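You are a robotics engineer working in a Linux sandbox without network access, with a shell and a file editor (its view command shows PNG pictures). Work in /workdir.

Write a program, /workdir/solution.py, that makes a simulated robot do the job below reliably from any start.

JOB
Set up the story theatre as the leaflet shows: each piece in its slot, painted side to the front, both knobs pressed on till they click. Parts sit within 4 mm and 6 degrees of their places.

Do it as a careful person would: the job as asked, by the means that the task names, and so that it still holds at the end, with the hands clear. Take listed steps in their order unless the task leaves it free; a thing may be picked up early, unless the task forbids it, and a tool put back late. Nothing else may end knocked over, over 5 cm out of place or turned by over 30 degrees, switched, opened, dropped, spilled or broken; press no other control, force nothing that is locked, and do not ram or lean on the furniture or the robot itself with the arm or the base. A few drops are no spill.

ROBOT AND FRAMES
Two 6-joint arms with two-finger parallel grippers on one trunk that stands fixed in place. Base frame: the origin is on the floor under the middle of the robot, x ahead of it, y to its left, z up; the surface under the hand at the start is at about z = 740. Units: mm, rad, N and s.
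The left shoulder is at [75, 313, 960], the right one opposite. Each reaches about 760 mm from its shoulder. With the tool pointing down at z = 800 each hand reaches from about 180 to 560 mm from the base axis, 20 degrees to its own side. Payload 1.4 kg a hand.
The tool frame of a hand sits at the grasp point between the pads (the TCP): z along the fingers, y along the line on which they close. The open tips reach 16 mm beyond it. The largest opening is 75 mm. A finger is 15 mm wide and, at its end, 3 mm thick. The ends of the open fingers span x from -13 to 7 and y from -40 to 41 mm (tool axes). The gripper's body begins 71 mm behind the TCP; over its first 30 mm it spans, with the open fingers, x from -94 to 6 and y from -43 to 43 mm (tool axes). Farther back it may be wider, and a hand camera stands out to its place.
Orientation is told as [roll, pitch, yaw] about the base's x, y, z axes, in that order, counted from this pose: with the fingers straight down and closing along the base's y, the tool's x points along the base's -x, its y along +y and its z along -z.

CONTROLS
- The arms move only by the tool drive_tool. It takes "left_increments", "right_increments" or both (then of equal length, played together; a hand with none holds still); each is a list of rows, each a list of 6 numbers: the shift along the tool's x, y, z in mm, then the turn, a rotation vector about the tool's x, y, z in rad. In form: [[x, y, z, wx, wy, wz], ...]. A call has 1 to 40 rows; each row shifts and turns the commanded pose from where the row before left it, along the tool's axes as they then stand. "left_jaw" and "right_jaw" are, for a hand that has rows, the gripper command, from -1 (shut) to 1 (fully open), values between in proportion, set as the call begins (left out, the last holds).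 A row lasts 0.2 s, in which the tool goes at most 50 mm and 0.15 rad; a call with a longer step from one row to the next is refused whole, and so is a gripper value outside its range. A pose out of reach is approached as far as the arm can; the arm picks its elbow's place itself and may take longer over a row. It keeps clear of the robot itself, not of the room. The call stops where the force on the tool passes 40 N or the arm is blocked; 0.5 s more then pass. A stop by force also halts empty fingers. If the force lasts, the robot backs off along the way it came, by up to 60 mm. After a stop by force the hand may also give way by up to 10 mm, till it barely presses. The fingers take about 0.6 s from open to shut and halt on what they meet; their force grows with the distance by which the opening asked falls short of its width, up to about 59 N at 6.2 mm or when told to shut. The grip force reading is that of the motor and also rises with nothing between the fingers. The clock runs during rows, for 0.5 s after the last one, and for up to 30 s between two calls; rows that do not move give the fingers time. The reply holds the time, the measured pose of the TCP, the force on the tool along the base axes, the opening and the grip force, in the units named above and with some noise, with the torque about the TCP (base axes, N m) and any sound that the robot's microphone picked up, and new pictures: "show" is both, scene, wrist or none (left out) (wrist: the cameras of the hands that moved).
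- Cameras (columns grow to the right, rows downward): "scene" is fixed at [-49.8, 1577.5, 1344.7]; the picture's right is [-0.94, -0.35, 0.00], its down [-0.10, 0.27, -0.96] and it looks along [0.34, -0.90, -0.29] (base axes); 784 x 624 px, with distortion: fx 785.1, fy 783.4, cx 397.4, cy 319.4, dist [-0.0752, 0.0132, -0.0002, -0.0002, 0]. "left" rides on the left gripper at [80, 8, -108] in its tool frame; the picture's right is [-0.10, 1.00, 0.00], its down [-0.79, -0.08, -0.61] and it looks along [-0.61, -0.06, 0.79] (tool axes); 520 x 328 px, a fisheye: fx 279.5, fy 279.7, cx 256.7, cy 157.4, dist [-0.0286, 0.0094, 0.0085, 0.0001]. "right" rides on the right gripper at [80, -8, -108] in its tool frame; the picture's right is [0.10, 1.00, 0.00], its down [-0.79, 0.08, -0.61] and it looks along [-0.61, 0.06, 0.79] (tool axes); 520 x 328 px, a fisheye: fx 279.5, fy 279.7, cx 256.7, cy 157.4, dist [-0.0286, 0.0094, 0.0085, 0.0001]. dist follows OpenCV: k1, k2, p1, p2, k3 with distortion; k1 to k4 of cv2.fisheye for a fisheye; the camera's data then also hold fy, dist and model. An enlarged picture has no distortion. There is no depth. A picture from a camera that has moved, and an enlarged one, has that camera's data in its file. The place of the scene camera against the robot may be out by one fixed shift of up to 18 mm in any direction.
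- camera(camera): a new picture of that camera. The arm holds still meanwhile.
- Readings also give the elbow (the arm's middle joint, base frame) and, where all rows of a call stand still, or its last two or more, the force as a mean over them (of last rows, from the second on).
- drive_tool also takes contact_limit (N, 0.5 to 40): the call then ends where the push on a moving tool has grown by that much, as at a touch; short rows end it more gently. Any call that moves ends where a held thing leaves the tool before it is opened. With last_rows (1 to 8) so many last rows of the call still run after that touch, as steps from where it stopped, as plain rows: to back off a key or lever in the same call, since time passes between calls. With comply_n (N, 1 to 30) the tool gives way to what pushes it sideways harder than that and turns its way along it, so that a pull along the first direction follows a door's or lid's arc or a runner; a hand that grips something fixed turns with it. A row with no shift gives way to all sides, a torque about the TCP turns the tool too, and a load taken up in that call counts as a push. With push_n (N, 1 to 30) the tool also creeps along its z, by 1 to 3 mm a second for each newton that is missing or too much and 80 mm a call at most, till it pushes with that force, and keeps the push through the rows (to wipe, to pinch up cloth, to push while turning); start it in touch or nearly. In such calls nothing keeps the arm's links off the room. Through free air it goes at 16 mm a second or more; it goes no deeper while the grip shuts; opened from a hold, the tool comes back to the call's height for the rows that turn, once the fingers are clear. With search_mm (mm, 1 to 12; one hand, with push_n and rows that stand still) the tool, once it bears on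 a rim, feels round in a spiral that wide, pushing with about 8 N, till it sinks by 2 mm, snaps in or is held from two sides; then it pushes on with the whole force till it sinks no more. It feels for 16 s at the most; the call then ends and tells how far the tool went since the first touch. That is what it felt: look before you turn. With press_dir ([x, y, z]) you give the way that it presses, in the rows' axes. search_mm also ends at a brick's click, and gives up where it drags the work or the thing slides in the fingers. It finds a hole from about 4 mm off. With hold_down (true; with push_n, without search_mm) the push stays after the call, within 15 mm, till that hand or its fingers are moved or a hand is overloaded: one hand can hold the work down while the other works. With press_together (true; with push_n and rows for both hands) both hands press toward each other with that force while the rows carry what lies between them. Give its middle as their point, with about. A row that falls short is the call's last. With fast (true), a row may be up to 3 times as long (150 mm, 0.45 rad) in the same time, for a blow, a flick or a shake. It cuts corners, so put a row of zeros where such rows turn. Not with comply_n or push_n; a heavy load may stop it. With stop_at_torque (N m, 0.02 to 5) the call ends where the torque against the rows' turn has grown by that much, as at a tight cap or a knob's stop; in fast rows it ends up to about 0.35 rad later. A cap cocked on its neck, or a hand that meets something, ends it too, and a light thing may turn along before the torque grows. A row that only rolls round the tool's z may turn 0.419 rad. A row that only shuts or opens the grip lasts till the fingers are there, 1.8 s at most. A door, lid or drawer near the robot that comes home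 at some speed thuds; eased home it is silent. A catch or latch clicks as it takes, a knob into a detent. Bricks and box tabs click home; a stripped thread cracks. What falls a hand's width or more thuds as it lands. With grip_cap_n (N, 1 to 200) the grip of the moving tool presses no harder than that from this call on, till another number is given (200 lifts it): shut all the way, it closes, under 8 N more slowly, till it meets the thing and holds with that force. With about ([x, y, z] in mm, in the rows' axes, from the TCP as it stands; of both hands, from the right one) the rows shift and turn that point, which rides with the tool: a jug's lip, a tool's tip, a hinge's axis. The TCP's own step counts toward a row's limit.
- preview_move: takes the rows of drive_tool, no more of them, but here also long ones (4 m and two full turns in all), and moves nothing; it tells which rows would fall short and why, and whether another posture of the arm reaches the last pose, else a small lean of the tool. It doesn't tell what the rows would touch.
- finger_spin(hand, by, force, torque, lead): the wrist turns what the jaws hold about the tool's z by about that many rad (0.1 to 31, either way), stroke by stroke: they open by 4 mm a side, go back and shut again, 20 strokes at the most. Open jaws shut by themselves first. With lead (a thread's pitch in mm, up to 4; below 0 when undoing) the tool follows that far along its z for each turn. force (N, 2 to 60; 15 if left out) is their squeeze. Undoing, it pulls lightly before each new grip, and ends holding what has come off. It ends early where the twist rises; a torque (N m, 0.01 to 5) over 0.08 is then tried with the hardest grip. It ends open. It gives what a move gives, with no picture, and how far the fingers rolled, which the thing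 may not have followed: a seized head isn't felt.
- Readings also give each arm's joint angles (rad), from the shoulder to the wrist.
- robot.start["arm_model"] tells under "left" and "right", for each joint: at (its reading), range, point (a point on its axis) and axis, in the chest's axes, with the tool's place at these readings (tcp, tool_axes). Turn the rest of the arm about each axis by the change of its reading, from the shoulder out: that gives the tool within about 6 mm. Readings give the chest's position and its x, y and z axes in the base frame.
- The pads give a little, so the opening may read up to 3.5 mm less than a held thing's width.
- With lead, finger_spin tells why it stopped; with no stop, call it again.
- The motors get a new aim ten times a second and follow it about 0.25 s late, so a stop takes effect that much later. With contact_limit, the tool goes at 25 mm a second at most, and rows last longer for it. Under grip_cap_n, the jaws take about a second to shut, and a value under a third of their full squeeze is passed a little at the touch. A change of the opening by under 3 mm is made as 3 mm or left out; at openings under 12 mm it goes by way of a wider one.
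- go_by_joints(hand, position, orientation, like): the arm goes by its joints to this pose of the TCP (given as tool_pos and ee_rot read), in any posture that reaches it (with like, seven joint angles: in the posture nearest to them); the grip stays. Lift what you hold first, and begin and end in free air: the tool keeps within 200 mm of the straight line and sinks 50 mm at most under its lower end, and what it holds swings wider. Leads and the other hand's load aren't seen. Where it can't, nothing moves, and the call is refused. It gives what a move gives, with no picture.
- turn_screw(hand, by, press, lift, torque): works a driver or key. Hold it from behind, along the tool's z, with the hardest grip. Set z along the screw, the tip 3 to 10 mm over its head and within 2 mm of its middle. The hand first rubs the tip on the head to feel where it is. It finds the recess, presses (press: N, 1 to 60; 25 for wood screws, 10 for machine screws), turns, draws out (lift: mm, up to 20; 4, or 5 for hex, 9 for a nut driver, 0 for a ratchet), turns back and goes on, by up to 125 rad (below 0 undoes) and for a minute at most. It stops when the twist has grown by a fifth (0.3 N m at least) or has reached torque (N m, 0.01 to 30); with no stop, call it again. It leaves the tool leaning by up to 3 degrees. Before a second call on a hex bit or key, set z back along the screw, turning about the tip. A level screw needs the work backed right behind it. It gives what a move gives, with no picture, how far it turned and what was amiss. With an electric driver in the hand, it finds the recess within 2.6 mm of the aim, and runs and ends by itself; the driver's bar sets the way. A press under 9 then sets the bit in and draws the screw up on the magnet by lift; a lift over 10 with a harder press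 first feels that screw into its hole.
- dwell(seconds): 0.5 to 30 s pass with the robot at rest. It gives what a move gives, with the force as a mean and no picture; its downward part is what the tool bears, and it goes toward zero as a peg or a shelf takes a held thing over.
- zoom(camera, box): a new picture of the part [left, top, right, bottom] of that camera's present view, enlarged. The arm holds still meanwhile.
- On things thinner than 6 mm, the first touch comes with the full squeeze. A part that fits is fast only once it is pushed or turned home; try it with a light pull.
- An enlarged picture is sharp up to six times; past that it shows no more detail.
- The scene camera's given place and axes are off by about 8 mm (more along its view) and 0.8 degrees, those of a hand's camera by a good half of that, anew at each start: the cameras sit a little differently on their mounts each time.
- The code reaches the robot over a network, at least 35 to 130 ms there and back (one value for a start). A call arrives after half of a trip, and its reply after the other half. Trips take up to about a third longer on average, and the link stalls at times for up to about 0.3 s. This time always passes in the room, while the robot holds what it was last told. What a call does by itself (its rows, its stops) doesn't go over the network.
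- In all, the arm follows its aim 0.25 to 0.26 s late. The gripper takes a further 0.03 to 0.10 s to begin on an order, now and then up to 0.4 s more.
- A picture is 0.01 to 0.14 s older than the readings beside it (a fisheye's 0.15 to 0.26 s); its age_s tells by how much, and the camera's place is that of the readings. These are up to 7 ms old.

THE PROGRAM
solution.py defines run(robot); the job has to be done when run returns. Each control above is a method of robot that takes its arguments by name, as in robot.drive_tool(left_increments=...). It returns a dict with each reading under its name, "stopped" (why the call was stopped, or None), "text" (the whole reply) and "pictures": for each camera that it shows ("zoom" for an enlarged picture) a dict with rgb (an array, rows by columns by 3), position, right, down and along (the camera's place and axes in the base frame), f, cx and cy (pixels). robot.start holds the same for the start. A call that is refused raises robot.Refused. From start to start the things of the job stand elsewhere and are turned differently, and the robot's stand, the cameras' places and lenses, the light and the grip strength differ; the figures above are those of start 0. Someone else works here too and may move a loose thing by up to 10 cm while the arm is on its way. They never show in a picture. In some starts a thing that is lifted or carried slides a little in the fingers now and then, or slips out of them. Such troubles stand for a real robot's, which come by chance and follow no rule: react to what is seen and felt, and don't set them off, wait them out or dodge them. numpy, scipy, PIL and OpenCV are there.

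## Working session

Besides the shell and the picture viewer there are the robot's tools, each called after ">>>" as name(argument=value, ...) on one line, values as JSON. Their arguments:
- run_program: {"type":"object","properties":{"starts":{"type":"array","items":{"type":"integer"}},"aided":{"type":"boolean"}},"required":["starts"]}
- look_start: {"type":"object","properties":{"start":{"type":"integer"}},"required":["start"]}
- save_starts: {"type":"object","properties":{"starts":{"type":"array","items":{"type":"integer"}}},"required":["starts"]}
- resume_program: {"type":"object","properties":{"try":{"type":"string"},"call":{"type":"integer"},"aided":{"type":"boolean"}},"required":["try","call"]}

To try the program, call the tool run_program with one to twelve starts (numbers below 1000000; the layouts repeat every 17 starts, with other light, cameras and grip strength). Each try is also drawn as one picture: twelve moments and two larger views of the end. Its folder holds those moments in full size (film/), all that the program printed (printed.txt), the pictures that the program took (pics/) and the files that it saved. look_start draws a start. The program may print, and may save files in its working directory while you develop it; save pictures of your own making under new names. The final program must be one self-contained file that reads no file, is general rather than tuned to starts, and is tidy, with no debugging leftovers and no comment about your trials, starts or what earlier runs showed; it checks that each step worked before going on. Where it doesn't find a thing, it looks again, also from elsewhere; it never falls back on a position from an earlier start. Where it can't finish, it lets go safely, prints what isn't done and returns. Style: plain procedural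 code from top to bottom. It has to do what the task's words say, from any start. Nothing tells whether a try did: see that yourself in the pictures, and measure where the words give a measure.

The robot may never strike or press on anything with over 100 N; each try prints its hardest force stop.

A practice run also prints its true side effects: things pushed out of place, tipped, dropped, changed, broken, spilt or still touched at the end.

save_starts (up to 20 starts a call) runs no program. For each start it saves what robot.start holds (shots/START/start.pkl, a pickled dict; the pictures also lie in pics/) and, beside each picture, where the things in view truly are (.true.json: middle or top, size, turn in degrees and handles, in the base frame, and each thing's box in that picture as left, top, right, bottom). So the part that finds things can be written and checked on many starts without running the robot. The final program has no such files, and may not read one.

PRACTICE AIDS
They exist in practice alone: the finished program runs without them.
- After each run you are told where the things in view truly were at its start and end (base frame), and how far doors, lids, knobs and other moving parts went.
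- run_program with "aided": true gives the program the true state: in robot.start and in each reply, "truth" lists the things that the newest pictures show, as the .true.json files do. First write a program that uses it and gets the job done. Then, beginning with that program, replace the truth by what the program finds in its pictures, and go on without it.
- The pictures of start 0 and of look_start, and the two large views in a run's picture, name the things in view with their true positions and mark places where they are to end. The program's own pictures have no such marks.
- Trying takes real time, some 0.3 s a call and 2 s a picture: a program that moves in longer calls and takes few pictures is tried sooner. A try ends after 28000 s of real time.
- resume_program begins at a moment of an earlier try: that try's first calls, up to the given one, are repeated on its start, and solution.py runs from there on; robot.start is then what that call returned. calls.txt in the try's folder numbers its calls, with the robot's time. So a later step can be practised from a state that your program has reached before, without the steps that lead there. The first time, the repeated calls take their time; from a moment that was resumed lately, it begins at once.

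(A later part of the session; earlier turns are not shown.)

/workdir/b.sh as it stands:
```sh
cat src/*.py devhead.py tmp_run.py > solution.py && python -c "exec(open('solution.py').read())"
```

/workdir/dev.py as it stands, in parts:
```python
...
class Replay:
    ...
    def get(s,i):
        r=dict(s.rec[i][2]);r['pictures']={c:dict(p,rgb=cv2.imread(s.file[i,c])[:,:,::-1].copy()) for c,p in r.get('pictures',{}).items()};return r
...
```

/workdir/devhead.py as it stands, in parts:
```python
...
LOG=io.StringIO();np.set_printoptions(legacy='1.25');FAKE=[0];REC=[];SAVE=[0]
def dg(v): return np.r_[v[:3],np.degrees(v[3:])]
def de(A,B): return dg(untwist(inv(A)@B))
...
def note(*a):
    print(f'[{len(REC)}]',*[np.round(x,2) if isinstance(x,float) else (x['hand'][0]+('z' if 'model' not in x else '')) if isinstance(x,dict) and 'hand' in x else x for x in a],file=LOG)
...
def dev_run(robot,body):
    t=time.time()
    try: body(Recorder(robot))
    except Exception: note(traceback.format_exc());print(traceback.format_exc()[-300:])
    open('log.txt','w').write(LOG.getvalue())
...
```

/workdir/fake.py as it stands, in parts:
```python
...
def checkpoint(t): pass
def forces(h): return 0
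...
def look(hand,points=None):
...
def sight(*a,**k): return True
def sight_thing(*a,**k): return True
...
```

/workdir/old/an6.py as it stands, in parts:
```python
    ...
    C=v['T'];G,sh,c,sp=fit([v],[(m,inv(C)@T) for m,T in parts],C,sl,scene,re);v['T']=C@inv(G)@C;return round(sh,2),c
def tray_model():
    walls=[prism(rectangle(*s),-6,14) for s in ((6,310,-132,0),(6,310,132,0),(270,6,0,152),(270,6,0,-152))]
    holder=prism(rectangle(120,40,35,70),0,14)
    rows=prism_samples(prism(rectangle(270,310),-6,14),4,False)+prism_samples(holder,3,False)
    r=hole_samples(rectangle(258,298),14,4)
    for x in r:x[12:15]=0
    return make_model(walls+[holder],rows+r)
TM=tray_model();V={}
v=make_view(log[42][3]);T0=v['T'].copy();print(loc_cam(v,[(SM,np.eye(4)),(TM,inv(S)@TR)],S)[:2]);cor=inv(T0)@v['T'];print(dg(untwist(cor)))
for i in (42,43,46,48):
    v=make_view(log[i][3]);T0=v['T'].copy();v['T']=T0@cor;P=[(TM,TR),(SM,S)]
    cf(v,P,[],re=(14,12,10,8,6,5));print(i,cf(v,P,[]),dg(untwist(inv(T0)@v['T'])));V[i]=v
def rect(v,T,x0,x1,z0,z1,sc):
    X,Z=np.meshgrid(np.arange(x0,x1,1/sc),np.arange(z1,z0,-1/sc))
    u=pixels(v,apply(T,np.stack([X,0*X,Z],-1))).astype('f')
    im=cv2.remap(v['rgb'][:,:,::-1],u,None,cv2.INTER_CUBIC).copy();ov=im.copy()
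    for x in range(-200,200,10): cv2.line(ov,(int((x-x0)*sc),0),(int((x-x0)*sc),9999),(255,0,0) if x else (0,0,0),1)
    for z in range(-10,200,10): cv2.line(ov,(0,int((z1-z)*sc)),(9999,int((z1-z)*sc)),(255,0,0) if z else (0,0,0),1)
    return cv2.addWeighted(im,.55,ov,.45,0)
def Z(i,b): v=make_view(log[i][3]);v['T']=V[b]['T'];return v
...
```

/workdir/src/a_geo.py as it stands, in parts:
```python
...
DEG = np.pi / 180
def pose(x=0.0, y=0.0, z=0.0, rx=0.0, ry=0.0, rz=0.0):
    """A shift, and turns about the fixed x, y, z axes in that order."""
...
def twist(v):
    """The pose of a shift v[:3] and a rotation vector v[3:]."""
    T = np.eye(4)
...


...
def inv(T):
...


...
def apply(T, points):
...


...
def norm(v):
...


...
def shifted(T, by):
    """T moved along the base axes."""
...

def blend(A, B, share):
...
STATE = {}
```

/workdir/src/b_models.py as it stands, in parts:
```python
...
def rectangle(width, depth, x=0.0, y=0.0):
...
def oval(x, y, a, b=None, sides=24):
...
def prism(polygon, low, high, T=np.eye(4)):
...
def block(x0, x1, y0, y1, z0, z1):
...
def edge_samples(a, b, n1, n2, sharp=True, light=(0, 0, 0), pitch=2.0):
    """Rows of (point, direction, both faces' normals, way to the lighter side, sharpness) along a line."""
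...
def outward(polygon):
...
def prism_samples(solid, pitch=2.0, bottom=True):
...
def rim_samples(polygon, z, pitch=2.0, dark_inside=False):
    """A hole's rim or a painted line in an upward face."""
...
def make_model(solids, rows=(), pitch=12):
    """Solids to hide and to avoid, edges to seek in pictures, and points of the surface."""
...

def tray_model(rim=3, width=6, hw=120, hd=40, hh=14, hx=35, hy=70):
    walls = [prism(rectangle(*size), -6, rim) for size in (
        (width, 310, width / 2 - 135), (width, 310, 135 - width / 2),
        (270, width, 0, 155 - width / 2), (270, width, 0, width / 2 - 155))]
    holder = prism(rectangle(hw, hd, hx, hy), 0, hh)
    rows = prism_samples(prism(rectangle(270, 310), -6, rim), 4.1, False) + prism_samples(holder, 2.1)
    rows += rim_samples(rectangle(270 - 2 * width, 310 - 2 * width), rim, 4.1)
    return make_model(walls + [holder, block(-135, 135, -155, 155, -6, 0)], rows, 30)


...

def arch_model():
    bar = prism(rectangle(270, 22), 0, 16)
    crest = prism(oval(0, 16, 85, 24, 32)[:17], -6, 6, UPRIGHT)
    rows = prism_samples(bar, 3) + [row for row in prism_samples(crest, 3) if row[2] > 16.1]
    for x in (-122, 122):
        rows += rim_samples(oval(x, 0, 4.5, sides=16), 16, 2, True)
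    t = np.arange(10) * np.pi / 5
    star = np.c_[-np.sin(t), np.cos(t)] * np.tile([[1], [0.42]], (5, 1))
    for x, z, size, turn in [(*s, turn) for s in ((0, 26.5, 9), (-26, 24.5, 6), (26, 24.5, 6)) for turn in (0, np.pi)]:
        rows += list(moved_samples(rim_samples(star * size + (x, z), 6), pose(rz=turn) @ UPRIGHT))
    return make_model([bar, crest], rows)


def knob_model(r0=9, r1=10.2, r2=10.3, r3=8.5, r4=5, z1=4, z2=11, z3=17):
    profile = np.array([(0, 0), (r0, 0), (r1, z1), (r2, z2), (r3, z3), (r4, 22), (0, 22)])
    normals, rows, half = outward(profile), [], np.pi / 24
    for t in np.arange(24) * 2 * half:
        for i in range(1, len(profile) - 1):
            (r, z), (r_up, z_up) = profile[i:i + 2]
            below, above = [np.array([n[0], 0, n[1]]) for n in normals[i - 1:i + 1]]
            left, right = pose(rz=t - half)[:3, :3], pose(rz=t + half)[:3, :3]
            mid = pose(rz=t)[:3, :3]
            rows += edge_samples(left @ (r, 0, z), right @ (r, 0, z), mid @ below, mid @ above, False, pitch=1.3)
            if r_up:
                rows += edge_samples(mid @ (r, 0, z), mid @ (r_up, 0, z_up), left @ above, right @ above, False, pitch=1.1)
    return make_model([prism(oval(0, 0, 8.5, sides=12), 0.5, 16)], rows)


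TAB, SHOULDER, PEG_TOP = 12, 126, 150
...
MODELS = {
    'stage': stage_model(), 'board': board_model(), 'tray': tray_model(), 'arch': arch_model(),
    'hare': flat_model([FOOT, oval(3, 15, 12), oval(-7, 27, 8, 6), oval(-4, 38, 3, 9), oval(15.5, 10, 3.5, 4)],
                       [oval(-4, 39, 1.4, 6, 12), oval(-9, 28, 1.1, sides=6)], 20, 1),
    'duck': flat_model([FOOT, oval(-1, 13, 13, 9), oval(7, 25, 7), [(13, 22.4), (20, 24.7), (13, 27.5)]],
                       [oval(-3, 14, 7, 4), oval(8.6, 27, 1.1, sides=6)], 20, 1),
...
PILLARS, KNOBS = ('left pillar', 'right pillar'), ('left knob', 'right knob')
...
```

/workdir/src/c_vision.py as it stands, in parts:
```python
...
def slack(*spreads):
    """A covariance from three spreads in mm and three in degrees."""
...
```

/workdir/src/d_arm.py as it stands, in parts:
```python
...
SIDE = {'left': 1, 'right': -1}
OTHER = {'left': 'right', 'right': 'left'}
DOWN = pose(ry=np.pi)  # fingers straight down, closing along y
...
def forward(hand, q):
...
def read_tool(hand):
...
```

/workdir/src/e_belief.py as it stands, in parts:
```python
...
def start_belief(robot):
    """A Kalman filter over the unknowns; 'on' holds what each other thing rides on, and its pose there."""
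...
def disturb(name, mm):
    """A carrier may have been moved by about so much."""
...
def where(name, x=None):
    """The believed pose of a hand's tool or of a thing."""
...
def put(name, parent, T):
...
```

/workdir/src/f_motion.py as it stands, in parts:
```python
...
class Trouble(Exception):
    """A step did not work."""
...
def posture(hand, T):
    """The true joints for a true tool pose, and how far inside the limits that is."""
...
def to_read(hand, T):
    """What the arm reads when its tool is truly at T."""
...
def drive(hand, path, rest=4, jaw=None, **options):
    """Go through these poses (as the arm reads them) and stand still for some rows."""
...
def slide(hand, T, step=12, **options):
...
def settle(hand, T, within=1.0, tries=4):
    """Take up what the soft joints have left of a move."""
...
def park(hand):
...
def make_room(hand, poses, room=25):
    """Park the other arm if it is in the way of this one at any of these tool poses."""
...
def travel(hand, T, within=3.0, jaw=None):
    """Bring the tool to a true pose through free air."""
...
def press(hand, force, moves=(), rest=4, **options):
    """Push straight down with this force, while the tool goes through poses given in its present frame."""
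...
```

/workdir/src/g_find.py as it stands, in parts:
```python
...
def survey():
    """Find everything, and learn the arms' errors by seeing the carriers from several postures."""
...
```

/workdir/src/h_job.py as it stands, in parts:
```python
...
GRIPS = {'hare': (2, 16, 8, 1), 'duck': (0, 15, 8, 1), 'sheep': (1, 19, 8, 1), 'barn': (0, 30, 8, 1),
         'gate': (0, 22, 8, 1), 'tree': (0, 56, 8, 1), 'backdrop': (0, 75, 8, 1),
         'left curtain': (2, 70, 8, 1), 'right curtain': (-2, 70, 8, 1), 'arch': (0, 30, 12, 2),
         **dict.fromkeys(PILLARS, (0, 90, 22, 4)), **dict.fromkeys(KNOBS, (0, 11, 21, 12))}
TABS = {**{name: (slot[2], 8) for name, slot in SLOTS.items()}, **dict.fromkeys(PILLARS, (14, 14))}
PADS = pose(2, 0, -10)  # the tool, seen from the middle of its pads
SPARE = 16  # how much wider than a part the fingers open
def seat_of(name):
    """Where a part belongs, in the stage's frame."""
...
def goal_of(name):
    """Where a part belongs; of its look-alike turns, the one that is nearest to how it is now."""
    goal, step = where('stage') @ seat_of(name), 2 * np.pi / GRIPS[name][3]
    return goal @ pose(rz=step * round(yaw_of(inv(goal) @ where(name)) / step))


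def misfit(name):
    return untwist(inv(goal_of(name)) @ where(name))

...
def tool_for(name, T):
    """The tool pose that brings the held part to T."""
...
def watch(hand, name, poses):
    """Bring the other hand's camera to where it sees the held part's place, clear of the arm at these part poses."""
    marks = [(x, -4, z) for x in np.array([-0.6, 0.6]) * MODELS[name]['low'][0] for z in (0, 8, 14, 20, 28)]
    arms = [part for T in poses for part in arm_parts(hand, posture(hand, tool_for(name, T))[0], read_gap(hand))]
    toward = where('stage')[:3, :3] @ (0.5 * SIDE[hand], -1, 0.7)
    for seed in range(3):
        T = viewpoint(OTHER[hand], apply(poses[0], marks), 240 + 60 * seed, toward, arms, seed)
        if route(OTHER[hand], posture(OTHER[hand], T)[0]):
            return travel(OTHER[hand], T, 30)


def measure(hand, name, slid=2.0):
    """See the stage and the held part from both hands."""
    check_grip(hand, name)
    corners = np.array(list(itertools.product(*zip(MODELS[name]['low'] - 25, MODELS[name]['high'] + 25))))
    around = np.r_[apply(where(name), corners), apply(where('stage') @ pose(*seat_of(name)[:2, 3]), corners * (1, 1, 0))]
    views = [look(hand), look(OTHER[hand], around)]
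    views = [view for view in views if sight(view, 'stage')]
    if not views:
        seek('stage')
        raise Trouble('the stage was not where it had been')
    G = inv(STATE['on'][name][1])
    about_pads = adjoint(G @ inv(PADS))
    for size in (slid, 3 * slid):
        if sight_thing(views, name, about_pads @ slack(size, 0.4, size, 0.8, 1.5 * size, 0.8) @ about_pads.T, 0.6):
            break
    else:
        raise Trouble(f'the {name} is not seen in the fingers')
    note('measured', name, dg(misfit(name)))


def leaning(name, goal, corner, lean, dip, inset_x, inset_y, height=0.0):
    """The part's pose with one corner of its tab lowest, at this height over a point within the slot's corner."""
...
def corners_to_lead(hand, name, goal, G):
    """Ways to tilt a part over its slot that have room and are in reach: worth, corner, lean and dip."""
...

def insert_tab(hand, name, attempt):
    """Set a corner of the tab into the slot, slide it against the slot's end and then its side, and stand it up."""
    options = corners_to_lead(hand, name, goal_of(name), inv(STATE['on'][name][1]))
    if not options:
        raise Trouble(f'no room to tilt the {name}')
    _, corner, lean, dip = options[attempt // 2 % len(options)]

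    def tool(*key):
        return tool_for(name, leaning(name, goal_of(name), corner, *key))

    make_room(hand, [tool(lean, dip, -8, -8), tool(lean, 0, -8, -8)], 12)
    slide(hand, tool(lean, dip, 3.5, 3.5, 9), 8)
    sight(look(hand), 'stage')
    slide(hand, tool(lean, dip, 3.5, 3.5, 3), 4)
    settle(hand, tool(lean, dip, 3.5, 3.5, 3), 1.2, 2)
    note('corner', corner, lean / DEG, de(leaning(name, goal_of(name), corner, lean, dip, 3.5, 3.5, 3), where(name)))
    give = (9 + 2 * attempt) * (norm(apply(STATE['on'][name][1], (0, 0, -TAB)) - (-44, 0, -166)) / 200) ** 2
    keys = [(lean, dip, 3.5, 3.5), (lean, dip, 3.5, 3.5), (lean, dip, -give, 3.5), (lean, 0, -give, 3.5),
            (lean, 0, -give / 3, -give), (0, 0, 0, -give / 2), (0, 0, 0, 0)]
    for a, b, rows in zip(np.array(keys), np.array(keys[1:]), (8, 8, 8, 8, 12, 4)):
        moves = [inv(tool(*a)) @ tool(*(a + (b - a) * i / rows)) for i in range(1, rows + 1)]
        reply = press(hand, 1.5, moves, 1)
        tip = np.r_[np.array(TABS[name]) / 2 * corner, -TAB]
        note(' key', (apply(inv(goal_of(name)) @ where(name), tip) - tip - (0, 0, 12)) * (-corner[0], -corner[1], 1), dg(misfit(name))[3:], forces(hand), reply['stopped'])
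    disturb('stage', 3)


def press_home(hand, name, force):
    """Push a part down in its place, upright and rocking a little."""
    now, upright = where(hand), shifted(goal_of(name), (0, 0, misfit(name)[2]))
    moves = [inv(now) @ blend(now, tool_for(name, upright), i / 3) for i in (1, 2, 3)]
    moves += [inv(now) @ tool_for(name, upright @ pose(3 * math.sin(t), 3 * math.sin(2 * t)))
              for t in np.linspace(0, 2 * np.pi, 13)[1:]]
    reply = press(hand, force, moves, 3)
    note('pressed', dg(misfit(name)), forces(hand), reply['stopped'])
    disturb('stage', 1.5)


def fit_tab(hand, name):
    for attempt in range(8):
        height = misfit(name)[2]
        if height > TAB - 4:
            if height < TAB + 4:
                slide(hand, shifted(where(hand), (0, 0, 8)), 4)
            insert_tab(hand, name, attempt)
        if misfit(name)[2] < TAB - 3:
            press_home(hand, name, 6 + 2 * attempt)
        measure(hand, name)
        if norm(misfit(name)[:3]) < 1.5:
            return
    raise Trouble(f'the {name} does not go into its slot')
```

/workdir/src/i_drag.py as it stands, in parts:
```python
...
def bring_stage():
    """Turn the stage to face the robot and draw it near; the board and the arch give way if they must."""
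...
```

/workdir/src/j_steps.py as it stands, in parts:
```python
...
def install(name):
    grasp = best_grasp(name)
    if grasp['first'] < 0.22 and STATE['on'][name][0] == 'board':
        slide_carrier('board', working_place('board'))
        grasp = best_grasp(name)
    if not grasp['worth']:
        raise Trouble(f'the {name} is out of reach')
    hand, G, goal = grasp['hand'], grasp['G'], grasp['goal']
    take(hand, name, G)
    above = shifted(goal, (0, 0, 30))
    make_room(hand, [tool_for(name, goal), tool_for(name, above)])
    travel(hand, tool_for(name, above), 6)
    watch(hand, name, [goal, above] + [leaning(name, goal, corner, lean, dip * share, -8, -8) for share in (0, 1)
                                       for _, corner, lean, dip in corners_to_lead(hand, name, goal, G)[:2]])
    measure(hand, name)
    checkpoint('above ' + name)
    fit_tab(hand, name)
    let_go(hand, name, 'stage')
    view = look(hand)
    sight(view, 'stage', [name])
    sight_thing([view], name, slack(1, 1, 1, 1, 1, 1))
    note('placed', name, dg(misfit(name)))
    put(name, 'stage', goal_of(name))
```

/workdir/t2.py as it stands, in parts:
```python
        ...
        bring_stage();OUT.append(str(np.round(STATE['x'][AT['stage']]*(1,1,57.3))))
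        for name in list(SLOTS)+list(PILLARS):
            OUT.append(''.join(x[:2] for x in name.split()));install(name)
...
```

```bash
cd /workdir && ls runs | tail -20; grep -n " key\|corner\|pressed\|measured\|placed" runs/015_start12/log.txt | cut -c1-150 | sed -n 1,75p
```

```text
004_start1
005_start12
006_start9
007_start16
008_start16
009_start16
010_start16
011_start16
012_start16
013_start8
014_start11
014_start16
014_start8
015_start1
015_start11
015_start12
015_start27
015_start37
015_start8
016_start7
59:[52] measured hare [ 0.06 -0.4  22.73 -0.06  0.07 -0.07]
62:[57] corner (1, -1) 18.0 [-0.21  0.81  0.18  0.2  -0.03  0.25]
63:[58]  key [ 5.56  2.86 -3.2 ] [18.16  9.27 -1.27] [-0.67  2.09  2.72] None
64:[59]  key [ 0.88  2.39 -2.35] [18.22 11.13 -1.64] [-4.5 10.6  3.8] None
65:[60]  key [ 0.66  4.39 -0.91] [19.12  2.51  0.42] [ 0.6 -3.8  7. ] None
66:[61]  key [-3.75 -1.28 -2.4 ] [20.32  0.04  0.11] [ 5.7 -5.3  2.4] None
67:[62]  key [-2.97 -1.23 -4.84] [ 1.6  -0.36  0.73] [-5.5  8.1  0.3] None
68:[63]  key [-2.09  0.31 -7.95] [ 0.82 -0.13  0.79] [-4.   5.4  2.4] None
69:[64] pressed [ 2.12 -1.33  0.77 -0.65 -0.48 -0.26] [-4.11  5.68  7.89] None
73:[66] measured hare [-0.05 -0.06  0.04 -0.7  -0.23  0.15]
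77:[69] placed hare [ 0.07 -0.15  0.35 -0.49 -0.28  0.41]
91:[83] measured duck [ 1.11  3.23 26.54  0.72  0.18 -0.18]
94:[88] corner (-1, 1) 18.0 [ 0.8   0.58 -0.32  0.12 -0.15 -0.08]
95:[89]  key [ 4.48  2.21 -0.08] [-17.84  -9.18  -1.48] [-3.91  2.63  1.24] None
96:[90]  key [ 1.55  3.32 -2.24] [-18.64 -11.6   -1.54] [ 5.9 -6.3  3.4] None
97:[91]  key [-0.23  3.55 -4.32] [-18.28  -2.78  -1.07] [-7.4  7.2  4.7] None
98:[92]  key [-0.6   0.25 -4.02] [-20.2   -0.96  -0.42] [-11.    9.    2.4] None
99:[93]  key [  1.92  -0.14 -10.41] [-1.08 -1.09 -1.09] [ 4.3 -6.   2. ] None
100:[94]  key [  2.44   0.65 -10.95] [-0.36 -1.22 -1.28] [ 4.4 -5.7  4.9] None
101:[95] pressed [ 1.07 -0.22 -0.17 -0.03 -0.22  0.49] [-4.32  4.91  7.95] None
105:[97] measured duck [-0.25  0.07  0.16  0.05  0.21  0.83]
109:[100] placed duck [-0.41  0.02  0.31 -0.21  0.08  0.78]
123:[114] measured sheep [-3.17 -5.22 26.16 -0.83  1.09 -0.33]
126:[119] corner (-1, 1) 18.0 [ 0.07 -0.43 -0.93 -0.28 -0.05  0.12]
127:[120]  key [ 4.09  4.68 -1.52] [-18.27  -9.03  -1.38] [-0.83  0.65  2.01] None
128:[121]  key [ 0.6   3.67 -2.09] [-18.49 -11.46  -1.53] [ 5.3 -5.4  4. ] None
129:[122]  key [-0.6   4.44 -1.75] [-17.99  -2.43  -0.83] [-5.3  5.8  4.4] None
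130:[123]  key [-0.93  0.33 -3.01] [-19.75  -0.84  -0.16] [-9.4  5.6  2. ] None
131:[124]  key [  2.01   0.06 -10.52] [-1.12 -0.92 -0.83] [ 5.4 -4.6 -0.8] None
132:[125]  key [  2.32   0.78 -11.04] [-0.06 -1.   -0.88] [ 4.9 -4.2  3.2] None
133:[126] pressed [ 1.22 -0.68 -0.12  0.36 -0.29  0.16] [-4.38  4.49  8.02] None
137:[128] measured sheep [-0.23  0.08  0.01  0.17 -0.38  0.55]
141:[131] placed sheep [-0.46  0.03  0.37 -0.18 -0.27  0.56]
155:[148] measured barn [-3.88  4.33 31.22  0.62 -0.06  0.22]
158:[152] corner (1, -1) 18.0 [-0.06  0.21  0.16  0.16 -0.1   0.13]
159:[153]  key [ 1.25  5.11 -0.3 ] [18.59  5.42 -0.84] [ 0.88 -1.53  0.61] None
160:[154]  key [-1.94  4.44 -2.46] [18.61  7.6  -1.38] [-7.3 11.9  3.7] None
161:[155]  key [-1.58  6.5  -1.29] [19.37  2.58 -0.3 ] [ 1.6 -4.1  6. ] None
162:[156]  key [-3.85  3.04 -1.36] [21.21  0.14 -0.24] [ 4.2 -1.8  4.7] None
163:[157]  key [-4.05  3.31  0.05] [ 2.37 -0.4  -0.08] [-6.9  9.7  4.5] None
164:[158]  key [-3.25  4.71  0.28] [ 1.49 -0.31  0.04] [-7.   9.3  4. ] None
168:[160] measured barn [ 0.93  4.87 12.09  1.43  0.14  0.03]
170:[166] corner (1, -1) 18.0 [ 1.95  2.36  1.75  0.56 -0.2   0.29]
171:[167]  key [ 1.71  5.12 -2.81] [18.62  5.69 -0.82] [ 0.38 -0.28  2.66] None
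172:[168]  key [-1.97  4.77 -2.22] [18.73  8.49 -1.3 ] [-3.1  8.9  5. ] None
173:[169]  key [-1.72  6.93 -0.64] [19.47  3.13 -0.16] [ 1.  -2.8  6.2] None
174:[170]  key [-3.9   3.71 -0.95] [22.09  0.72  0.12] [ 5.1 -1.8  6.2] None
175:[171]  key [-4.22  3.78  0.06] [ 2.86 -0.04 -0.02] [-6.6  8.8  4.2] None
176:[172]  key [-3.57  5.3   0.34] [1.78 0.24 0.18] [-7.9  8.9  5.2] None
180:[174] measured barn [ 1.49  5.37 12.21  1.77  0.37  0.28]
182:[178] corner (1, -1) 12.6 [-0.12 -0.26  0.84 -0.32 -0.18 -0.25]
183:[179]  key [1.91 4.8  0.21] [12.88  3.73 -0.68] [ 3.93 -4.57  0.03] None
184:[180]  key [-13.64   7.95  -1.07] [13.92  4.51 -1.02] [-6.6 11.5  4.2] None
185:[181]  key [-13.87   9.64  -0.15] [14.63  0.8  -0.37] [ 3.4 -5.3  5.1] None
186:[182]  key [-15.38   6.22   0.63] [17.49 -1.95 -0.24] [ 6.5 -5.3  4.6] None
187:[183]  key [-12.77   6.51   1.42] [ 3.47 -2.59 -0.52] [-6.6  6.5  3.8] None
188:[184]  key [-12.93   7.45   1.54] [ 2.04 -2.52 -0.39] [-7.6  6.7  3.8] None
192:[186] measured barn [12.53  6.52 12.7   2.14 -2.36 -0.39]
194:[190] corner (1, -1) 12.6 [-0.22 -0.79 -0.77  0.13  0.24 -0.09]
195:[191]  key [ 1.42  4.95 -0.34] [13.15  3.92 -0.46] [ 2.51 -3.15  0.24] None
196:[192]  key [-3.04  4.02 -1.46] [13.42  7.4  -0.86] [-5.3 10.9  4.6] None
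197:[193]  key [-3.29  4.73 -0.51] [13.51  3.49 -0.26] [ 2.3 -4.   5.1] None
198:[194]  key [-4.34  1.82 -0.28] [17.08  0.89 -0.02] [ 8.1 -3.2  3.1] None
199:[195]  key [-6.73 -1.16  0.36] [ 2.44 -0.58 -0.21] [ 1.9 -1.6  5.8] None
200:[196]  key [-5.77  0.02  0.08] [ 0.88 -0.66 -0.22] [-9.2  8.7  3.1] None
204:[198] measured barn [ 5.88 -1.03 12.01  0.92 -0.6  -0.15]
206:[204] corner (-1, 1) 12.6 [ 4.11  3.18  3.65  0.6  -0.83 -0.25]
207:[205]  key [ 5.5   1.62 -1.14] [-12.48  -4.56  -0.55] [-2.66  2.23  1.55] None
208:[206]  key [-0.87 -0.07 -4.27] [-12.78  -8.41  -0.82] [ 7.8 -9.6  1.7] None
209:[207]  key [-2.54  0.77 -5.07] [-12.8   -4.33  -0.68] [-6.8  5.   4.4] None
211:[208]  key [-2.45 -2.16 -4.43] [-15.13  -2.19  -0.2 ] [-4.9  2.7  4.3] None
212:[209]  key [ -0.46  -0.45 -10.14] [-1.04 -1.27 -0.52] [ 6.3 -7.   2.3] None
213:[210]  key [  1.03   1.27 -10.54] [ 0.77 -1.49 -0.73] [ 6.3 -6.   5.9] None
214:[211] pressed [ 0.81 -1.96 -1.69 -0.27 -0.63  0.31] [-3.79  7.46 15.95] None
218:[213] measured barn [ 0.15  0.2   0.17 -0.18  0.14  0.53]
```

```bash
cd /workdir && python - <<'EOF'
import re
s=open('src/b_models.py').read()
a=s.index('def tray_model'); b=s.index('def arch_model')
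s=s[:a]+'''def tray_model():
    walls = [prism(rectangle(*size), 0, 6) for size in ((5, 310, -132.5), (5, 310, 132.5), (270, 5, 0, -152.5), (270, 5, 0, 152.5))]
    holder = prism(rectangle(120, 40, 35, 70), 0, 14)
    rows = prism_samples(prism(rectangle(270, 310), 0, 6), 4, False) + prism_samples(holder, 2)
    rows += rim_samples(rectangle(260, 300), 6, 4) + rim_samples(rectangle(259.6, 299.6), 0, 4)
    return make_model(walls + [holder, block(-135, 135, -155, 155, -6, 0)], rows, 30)


def pillar_model():
    square = rectangle(22, 22)
    body, tab, peg = prism(square, 0, SHOULDER), prism(rectangle(14, 14), -TAB, 0), prism(oval(0, 0, 4), SHOULDER, PEG_TOP)
    rows = prism_samples(body, 2.3) + prism_samples(tab, 1.3) + prism_samples(peg, 1.3, False)
    for z in (9, 13, SHOULDER - 13, SHOULDER - 9):
        for a, b, n in zip(square, np.roll(square, -1, 0), outward(square)):
            rows += edge_samples([*a, z], [*b, z], n, n)
    return make_model([body, tab, peg], rows)


'''+s[b:]
s=s.replace('''def knob_model(r0=9, r1=10.2, r2=10.3, r3=8.5, r4=5, z1=4, z2=11, z3=17):
    profile = np.array([(0, 0), (r0, 0), (r1, z1), (r2, z2), (r3, z3), (r4, 22), (0, 22)])''','''def knob_model():
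    profile = np.array([(0, 0), (9, 0), (10.2, 4), (10.3, 11), (8.5, 17), (5, 22), (0, 22)])''')
open('src/b_models.py','w').write(s)
EOF
cp tmp_run.py old_run_closeups.py
cat > tmp_run.py <<'EOF'


def loop_to(hand, T, up=12, size=1.0):
    q = posture(hand, T)[0]
    high = posture(hand, shifted(T, (0, 0, up)))[0]
    sign = np.where(np.abs(high - q) > 1e-3, np.sign(high - q), 1)
    far = q + sign * np.maximum(np.abs(high - q), size*np.array([0.015, 0.015, 0.02, 0.04, 0.04, 0.05]))
    keys = [to_read(hand, X) for X in (shifted(T, (0, 0, up)), forward(hand, far), shifted(T, (0, 0, up)), T)]
    path = []
    for a, b, n in zip([read_tool(hand)] + keys, keys, (2, 2, 2, 4)):
        path += [blend(a, b, (i + 1) / n) for i in range(n)]
    drive(hand, path, 4)


def body(robot):
    start_belief(robot)
    rng = np.random.default_rng(1)
    for k in range(6):
        hand = 'left' if k % 2 else 'right'
        s = SIDE[hand]
        T = pose(rng.uniform(300, 420), s * rng.uniform(60, 200), 960, 0, rng.uniform(-0.4, 0), 0) @ pose(rz=s * rng.uniform(-1.2, 0.6)) @ DOWN
        if k == 0: park('left')
        if k: park(OTHER[hand])
        travel(hand, T, 6)
        size = (1, 1, 0.5, 0.5, 1.5, 1.5)[k]
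        note(hand, size, posture(hand, T)[0], de(T, where(hand)))
        for j in range(2):
            for i in range(3):
                loop_to(hand, T, size=size)
                e = de(T @ inv(T) @ pose(*T[:3, 3]), pose(*T[:3, 3]) @ inv(T) @ where(hand))
                note('  loop', where(hand)[:3, 3] - T[:3, 3], de(T, where(hand))[3:])
            if j == 0:
                slide(hand, shifted(where(hand), (0, 0, -4)), 2)
            else:
                press(hand, 1.5, rest=2)
            note('  down', where(hand)[:3, 3] - T[:3, 3], de(T, where(hand))[3:])
            T = T @ twist(rng.normal(0, 1, 6) * (2, 2, 2, .01, .01, .01))
    print(LOG.getvalue())


def run(robot):
    dev_run(robot, body)
EOF
sh b.sh
```

```text
(no output)
```

>>> run_program(starts=[12])

```text
start 12: the program ran to its end; ended at 185 s after 62 calls; force stops 0; side effects: none; picture: runs/017_start12/film.png
truly, at the start (base frame, mm): theatre stage middle [480.0, -55.0, 751.0], turned 98.0 degrees; toy sheep middle [393.0, 330.0, 767.0], turned -84.0 degrees; toy duck middle [401.0, 252.0, 766.0], turned -84.0 degrees; toy hare middle [410.0, 178.0, 773.0], turned -84.0 degrees; apple tree middle [461.0, 346.0, 797.0], turned -84.0 degrees; meadow gate middle [471.0, 261.0, 774.0], turned -84.0 degrees; toy barn middle [480.0, 177.0, 788.0], turned -84.0 degrees; meadow backdrop middle [630.0, 279.0, 812.0], turned -84.0 degrees; left stage curtain middle [545.0, 320.0, 810.0], turned -84.0 degrees; right stage curtain middle [556.0, 221.0, 810.0], turned -84.0 degrees; stage arch middle [532.0, -301.0, 766.0], turned 5.0 degrees; stage pillar middle [608.0, -370.0, 829.0], turned -85.0 degrees; stage pillar middle [614.0, -449.0, 829.0], turned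 -85.0 degrees; round knob middle [468.0, -381.0, 757.0], turned -85.0 degrees; round knob middle [472.0, -437.0, 757.0], turned -108.0 degrees; theatre tray middle [538.0, -380.0, 750.0], turned -85.0 degrees
truly, at the end (base frame, mm): theatre stage middle [480.0, -55.0, 751.0], turned 98.0 degrees; toy sheep middle [393.0, 330.0, 767.0], turned -84.0 degrees; toy duck middle [401.0, 252.0, 766.0], turned -84.0 degrees; toy hare middle [410.0, 178.0, 773.0], turned -84.0 degrees; apple tree middle [461.0, 346.0, 797.0], turned -84.0 degrees; meadow gate middle [471.0, 261.0, 774.0], turned -84.0 degrees; toy barn middle [480.0, 177.0, 788.0], turned -84.0 degrees; meadow backdrop middle [630.0, 279.0, 812.0], turned -84.0 degrees; left stage curtain middle [545.0, 320.0, 810.0], turned -84.0 degrees; right stage curtain middle [556.0, 221.0, 810.0], turned -84.0 degrees; stage arch middle [532.0, -301.0, 766.0], turned 5.0 degrees; stage pillar middle [608.0, -370.0, 829.0], turned -85.0 degrees; stage pillar middle [614.0, -449.0, 829.0], turned -85.0 degrees; round knob middle [468.0, -381.0, 757.0], turned -85.0 degrees; round knob middle [472.0, -437.0, 757.0], turned -108.0 degrees; scenery board middle [516.0, 267.0, 748.0], turned -84.0 degrees
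    0.21 -0.02] [ 1.95 -2.99 -4.19  0.41  0.33  0.1 ]
[13]   loop [2.81 1.36 2.4 ] [-1.   -0.1  -1.08]
[14]   loop [ 1.11  0.36 -0.2 ] [ 0.08 -0.18  0.04]
[15]   loop [-0.59  0.66  0.3 ] [-0.01 -0.05 -0.04]
[16]   down [-0.79  0.36 -3.6 ] [-0.01 -0.05 -0.04]
[17]   loop [ 0.06  0.46 -0.02] [-0.02 -0.07  0.2 ]
[18]   loop [ 0.16 -0.04  0.18] [ 0.03  0.24 -0.19]
[19]   loop [ 0.26  0.16 -0.12] [-0.17 -0.16  0.06]
[20]   down [ 0.46 -0.14 -1.52] [-0.17 -0.05  0.09]
[22] right 0.5 [ 0.51  0.48  1.3   1.33 -0.02  0.62] [-0.16  5.31 -2.16 -0.74 -0.1   0.17]
[23]   loop [ 0.8   0.02 -1.4 ] [-0.24 -0.02 -0.92]
[24]   loop [ 1.2  -0.58  0.5 ] [-0.11  0.01 -0.  ]
[25]   loop [-1.    1.42 -0.7 ] [ 0.01  0.12 -0.01]
[26]   down [-1.    0.92 -5.  ] [0.01 0.13 0.11]
[27]   loop [ 0.17 -0.5   0.82] [ 0.1   0.06 -0.22]
[28]   loop [-0.13  0.3   1.42] [0.11 0.02 0.18]
[29]   loop [ 0.47  0.   -0.58] [-0.13 -0.11 -0.1 ]
[30]   down [ 0.97 -0.3  -1.18] [ 0.05 -0.22 -0.1 ]
[33] left 0.5 [-0.47  0.46  1.33  1.28  0.04 -0.39] [-2.44  1.35 -0.78  0.02 -0.07  0.  ]
[34]   loop [-1.46  2.34 -2.7 ] [-0.72  0.67  0.17]
[35]   loop [0.04 0.14 1.6 ] [-0.21 -0.12 -0.  ]
[36]   loop [-0.26 -0.16 -1.1 ] [ 0.18 -0.12 -0.12]
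[37]   down [-0.26  0.24 -5.2 ] [ 0.19 -0.01  0.01]
[38]   loop [ 0.61 -0.51  0.5 ] [ 0.01 -0.14  0.16]
[39]   loop [0.91 0.19 1.7 ] [-0.13 -0.16 -0.3 ]
[40]   loop [ 0.01  0.49 -0.8 ] [ 0.11  0.16 -0.05]
[41]   down [-0.19 -0.21 -1.4 ] [0.12 0.15 0.07]
[44] right 1.5 [ 0.6   0.28  1.57  1.17 -0.08 -0.84] [-1.18  0.85 -0.41  0.07  0.08  0.59]
[45]   loop [ 0.57 -2.47  0.7 ] [-0.29 -0.16 -0.72]
[46]   loop [ 0.37 -0.27  0.2 ] [-0.09 -0.01 -0.15]
[47]   loop [0.67 0.23 0.1 ] [ 0.19 -0.02  0.19]
[48]   down [-0.23  0.93 -4.4 ] [ 0.19 -0.02  0.19]
[49]   loop [-0.46 -0.25  0.75] [-0.12 -0.02  0.03]
[50]   loop [ 1.14  0.05 -0.15] [ 0.27 -0.02 -0.09]
[51]   loop [-0.06  0.05 -0.45] [-0.15  0.16 -0.19]
[52]   down [-0.36  0.55 -1.85] [-0.17  0.16 -0.31]
[54] left 1.5 [-0.43 -0.03  1.93  0.96  0.13  0.71] [ 2.54 -0.05 -2.16  0.37  0.49  0.21]
[55]   loop [ 3.23  1.91 -0.5 ] [-0.61 -0.62 -1.17]
[56]   loop [ 0.73 -1.19  0.3 ] [ 0.02 -0.35 -0.09]
[57]   loop [-1.47  1.31 -0.9 ] [0.09 0.13 0.08]
[58]   down [-0.77  1.61 -4.6 ] [0.24 0.03 0.2 ]
[59]   loop [ 0.22 -0.78  0.63] [-0.16  0.23 -0.11]
[60]   loop [-1.18 -0.08 -0.87] [0.04 0.12 0.01]
[61]   loop [ 0.02 -0.08 -0.47] [-0.13  0.01  0.02]
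[62]   down [-0.38  0.42 -1.87] [-0.13  0.12  0.01]

calls 62 sim 185.4 real 95 cpu 1
```

```bash
cd /workdir && python - <<'EOF'
s=open('src/h_job.py').read()
a=s.index('def insert_tab')
s=s[:a]+'''def insert_tab(hand, name, attempt):
    """Set a corner of the tab into the slot, slide it against the slot's end and then its side, and stand it up."""
    options = corners_to_lead(hand, name, goal_of(name), inv(STATE['on'][name][1]))
    if not options:
        raise Trouble(f'no room to tilt the {name}')
    _, corner, lean, dip = options[attempt // 2 % len(options)]
    aim, tip = np.array([lean, dip, 3.5, 2.8]), np.r_[np.array(TABS[name]) / 2 * corner, -TAB]

    def tool(*key):
        return tool_for(name, leaning(name, goal_of(name), corner, *key))

    def tip_at():
        """How far the leading corner is within the slot's end and its side, and above the stage."""
        return (apply(inv(goal_of(name)) @ where(name), tip) - tip * (1, 1, 0)) * (-corner[0], -corner[1], 1)

    def shift_aim(by, rows=5):
        moves = [inv(tool(*aim)) @ tool(*(aim + np.array(by) * i / rows)) for i in range(1, rows + 1)]
        aim[:] += by
        reply = press(hand, 1.5, moves, 2)
        note(' key', aim[2:], tip_at(), dg(misfit(name))[3:], forces(hand), reply['stopped'])

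    def push_to_wall(axis):
        for _ in range(4):
            left = tip_at()[axis] + 1
            if left < 0.3 or aim[2 + axis] < -30:
                break
            shift_aim(-np.eye(4)[2 + axis] * min(3 + 1.5 * left, 10))

    make_room(hand, [tool(lean, dip, -8, -8), tool(lean, 0, -8, -8)], 12)
    slide(hand, tool(*aim, 9), 8)
    sight(look(hand), 'stage')
    slide(hand, tool(*aim, 1.5), 3)
    settle(hand, tool(*aim, 1), 1.2, 3)
    note('corner', corner, lean / DEG, tip_at())
    for _ in range(4):
        height = tip_at()[2]
        shift_aim((0, 0, 0, 0))
        if height - 0.5 < tip_at()[2] < -0.3:
            break
    push_to_wall(0)
    shift_aim((0, -dip, 0, 0), 8)
    push_to_wall(1)
    disturb('stage', 2)
    measure(hand, name)
    note('  true', tip_at())
    if tip_at()[:2].min() < -1.5:
        return
    for axis in np.flatnonzero(tip_at()[:2] > 1.5):
        push_to_wall(axis)
    shift_aim((-lean / 2, 0, -aim[2] / 2, 0), 6)
    shift_aim((-lean / 2, 0, -aim[2] / 2, -aim[3] / 3), 6)
    shift_aim((0, 0, -aim[2], -aim[3]))
    disturb('stage', 2)


def catch_pegs(hand, name):
    """Bring the part's holes just over the pegs, by sight, and lower it lightly."""
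    def over(height):
        return tool_for(name, shifted(goal_of(name), (0, 0, DEPTHS[name] + height)))

    slide(hand, over(5), 4)
    measure(hand, name)
    slide(hand, over(2), 2)
    settle(hand, over(1.5), 0.7, 5)
    note('over', dg(misfit(name)))
    for _ in range(3):
        height = misfit(name)[2]
        reply = press(hand, 1.5, rest=8)
        note(' peck', dg(misfit(name)), forces(hand), reply['stopped'])
        if height - 0.5 < misfit(name)[2] < DEPTHS[name] + 0.5:
            break


def press_home(hand, name, force):
    """Push a part down in its place, upright and rocking a little."""
    now, upright = where(hand), shifted(goal_of(name), (0, 0, misfit(name)[2]))
    moves = [inv(now) @ blend(now, tool_for(name, upright), i / 3) for i in (1, 2, 3)]
    moves += [inv(now) @ tool_for(name, upright @ pose(3 * math.sin(t), 3 * math.sin(2 * t)))
              for t in np.linspace(0, 2 * np.pi, 13)[1:]]
    reply = press(hand, force, moves, 3)
    note('pressed', dg(misfit(name)), forces(hand), reply['stopped'])
    disturb('stage', 1.5)


def press_till_click(hand, name):
    """Push a knob down its peg, harder and harder, keeping it upright over its place."""
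    for force in (4, 8, 12, 16, 20, 24, 28, 30):
        now = where(hand)
        upright = tool_for(name, shifted(where('stage') @ seat_of(name) @ inv(where('stage')[:3, :3].tolist() and pose()) if False else goal_of(name), (0, 0, misfit(name)[2])))
        reply = press(hand, force, [inv(now) @ blend(now, upright, i / 3) for i in (1, 2, 3)], 6)
        note('knob', force, dg(misfit(name)), forces(hand), reply['stopped'], [k for k in reply if not k.startswith(('left', 'right', 'chest'))])
        if 'click' in reply['text']:
            return True
    return False


def fit_part(hand, name):
    for attempt in range(8):
        off = misfit(name)
        if off[2] > DEPTHS[name] - 3 or norm(off[:2]) > 3:
            if off[2] < DEPTHS[name] + 4:
                slide(hand, shifted(where(hand), (0, 0, DEPTHS[name] + 8 - off[2])), 4)
            if name in TABS:
                insert_tab(hand, name, attempt)
            else:
                catch_pegs(hand, name)
        if name in KNOBS:
            measure(hand, name)
            checkpoint('on peg')
            if norm(misfit(name)[:2]) < 1.5 and press_till_click(hand, name):
                measure(hand, name)
                return
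        elif misfit(name)[2] < DEPTHS[name] - 3:
            press_home(hand, name, 6 + 2 * attempt)
        measure(hand, name)
        if norm(misfit(name)[:3]) < 2 and name not in KNOBS:
            return
    raise Trouble(f'the {name} does not go into its place')
'''
s=s.replace("shifted(where('stage') @ seat_of(name) @ inv(where('stage')[:3, :3].tolist() and pose()) if False else goal_of(name), (0, 0, misfit(name)[2]))","shifted(goal_of(name), (0, 0, misfit(name)[2]))")
s=s.replace('''PADS = pose''','''DEPTHS = {**dict.fromkeys(TABS, TAB), 'arch': PEG_TOP - SHOULDER, **dict.fromkeys(KNOBS, PEG_TOP - SHOULDER - 16)}
PEGS = {'arch': PILLARS, KNOBS[0]: PILLARS[:1], KNOBS[1]: PILLARS[1:]}
PADS = pose''')
s=s.replace('''    goal, step = where('stage') @ seat_of(name), 2 * np.pi / GRIPS[name][3]
''','''    goal, step = where('stage') @ seat_of(name), 2 * np.pi / GRIPS[name][3]
    if name in PEGS and STATE['on'][name][0] in SIDE:
        tips = np.array([apply(where(pillar), (0, 0, PEG_TOP - 3)) for pillar in PEGS[name]])
        across = tips[-1] - tips[0] + 1e-6 * goal[:3, 0]
        goal = pose(*tips.mean(0)[:2], goal[2, 3], rz=math.atan2(across[1], across[0]))
''')
s=s.replace('''    G = inv(STATE['on'][name][1])
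    about_pads''','''    for pillar in PEGS.get(name, ()):
        sight_thing(views, pillar, slack(0.15, 0.15, 0.1, 0.7, 0.7, 1))
    G = inv(STATE['on'][name][1])
    about_pads''')
s=s.replace('''    marks = [(x, -4, z) for x in np.array([-0.6, 0.6]) * MODELS[name]['low'][0] for z in (0, 8, 14, 20, 28)]''','''    marks = [(x, -4, z) for x in np.array([-0.9, 0.9]) * MODELS[name]['low'][0] for z in (1, 8, 14, 20, 28)]''')
s=s.replace("apply(where('stage') @ pose(*seat_of(name)[:2, 3]), corners * (1, 1, 0))]","apply(goal_of(name), corners * (1, 1, 0) - (0, 0, 40 * (name in PEGS)))]")
open('src/h_job.py','w').write(s)
s=open('src/j_steps.py').read()
s=s.replace("above = shifted(goal, (0, 0, 30))","above = shifted(goal, (0, 0, DEPTHS[name] + 18))")
s=s.replace('''    watch(hand, name, [goal, above] + [leaning(name, goal, corner, lean, dip * share, -8, -8) for share in (0, 1)
                                       for _, corner, lean, dip in corners_to_lead(hand, name, goal, G)[:2]])''','''    tilts = corners_to_lead(hand, name, goal, G)[:2] if name in TABS else []
    watch(hand, name, [goal, above] + [leaning(name, goal, corner, lean, dip * share, -8, -8)
                                       for _, corner, lean, dip in tilts for share in (0, 1)])''')
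s=s.replace("fit_tab(","fit_part(")
s=s.replace("put(name, 'stage', goal_of(name))","put(name, 'stage', goal_of(name))\n    checkpoint('done ' + name)")
open('src/j_steps.py','w').write(s)
EOF
sed -i 's/def fit_tab/def fit_part/' fake.py
cat > tmp_run.py <<'EOF'


def body(robot):
    start_belief(robot)
    survey()
    bring_stage()
    for name in (*PILLARS, 'arch', *KNOBS[::-1]):
        install(name)
    for hand in SIDE:
        park(hand)


def run(robot):
    dev_run(robot, body)
EOF
sh b.sh; sed -i 's/for name in list(SLOTS)+list(PILLARS):/for name in [*SLOTS,*PILLARS,"arch",*KNOBS[::-1]]:/' t2.py; time python t2.py "[12,8,1]"
```

```text
12 stage19 P(r,30,50/50) [407. -43. -90.] ha l-18/44 r-42/42 18 du l-12/44 r-48/40 18 sh l-12/44 18 ba l-30/39 18 ga l-12/38 18 tr l-12/40 18 ba board24 P(l,62,15/15) l18/15 13 lecu l-12/44 18 ricu l-24/44 18 board12 P(l,62,14/14) [-18. -10.  -6.] lepi r-30/41 11 ripi r-36/41 11 ar r-12/45 rikn r-12/45 lekn r-18/38 | 297 115 607 19
8 r-12/45 stage9 P(r,30,40/40) [376. -34. -89.] ha l-12/44 r-30/43 18 du l-12/44 r-48/40 18 sh l0/44 18 ba l-18/39 r-42/44 18 ga l-12/38 18 tr l-6/40 18 ba board23 P(l,62,15/15) l-30/24 13 lecu l-12/44 18 ricu l-18/44 18 board22 P(l,62,14/14) [-5.  3.  6.] lepi r-18/41 11 ripi r-18/41 11 ar r-12/45 rikn r-12/45 lekn r-18/45 | 309 119 624 22
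1 stage22 P(l,30,27/27) [330. -89. -89.] ha l-18/44 r-12/44 18 du l-12/44 r-18/43 18 sh l-12/44 r-36/44 18 ba l-24/39 r-12/43 18 ga l-18/44 r-30/43 18 tr l-12/42 18 ba l-42/44 r-48/43 18 lecu l-12/44 18 ricu l-24/44 18 [0. 0. 0.] lepi r-12/41 11 ripi r-12/41 11 ar r-12/45 rikn r-12/45 lekn r-12/45 | 284 107 589 19
real	1m1.075s
user	1m4.534s
sys	0m0.059s
```

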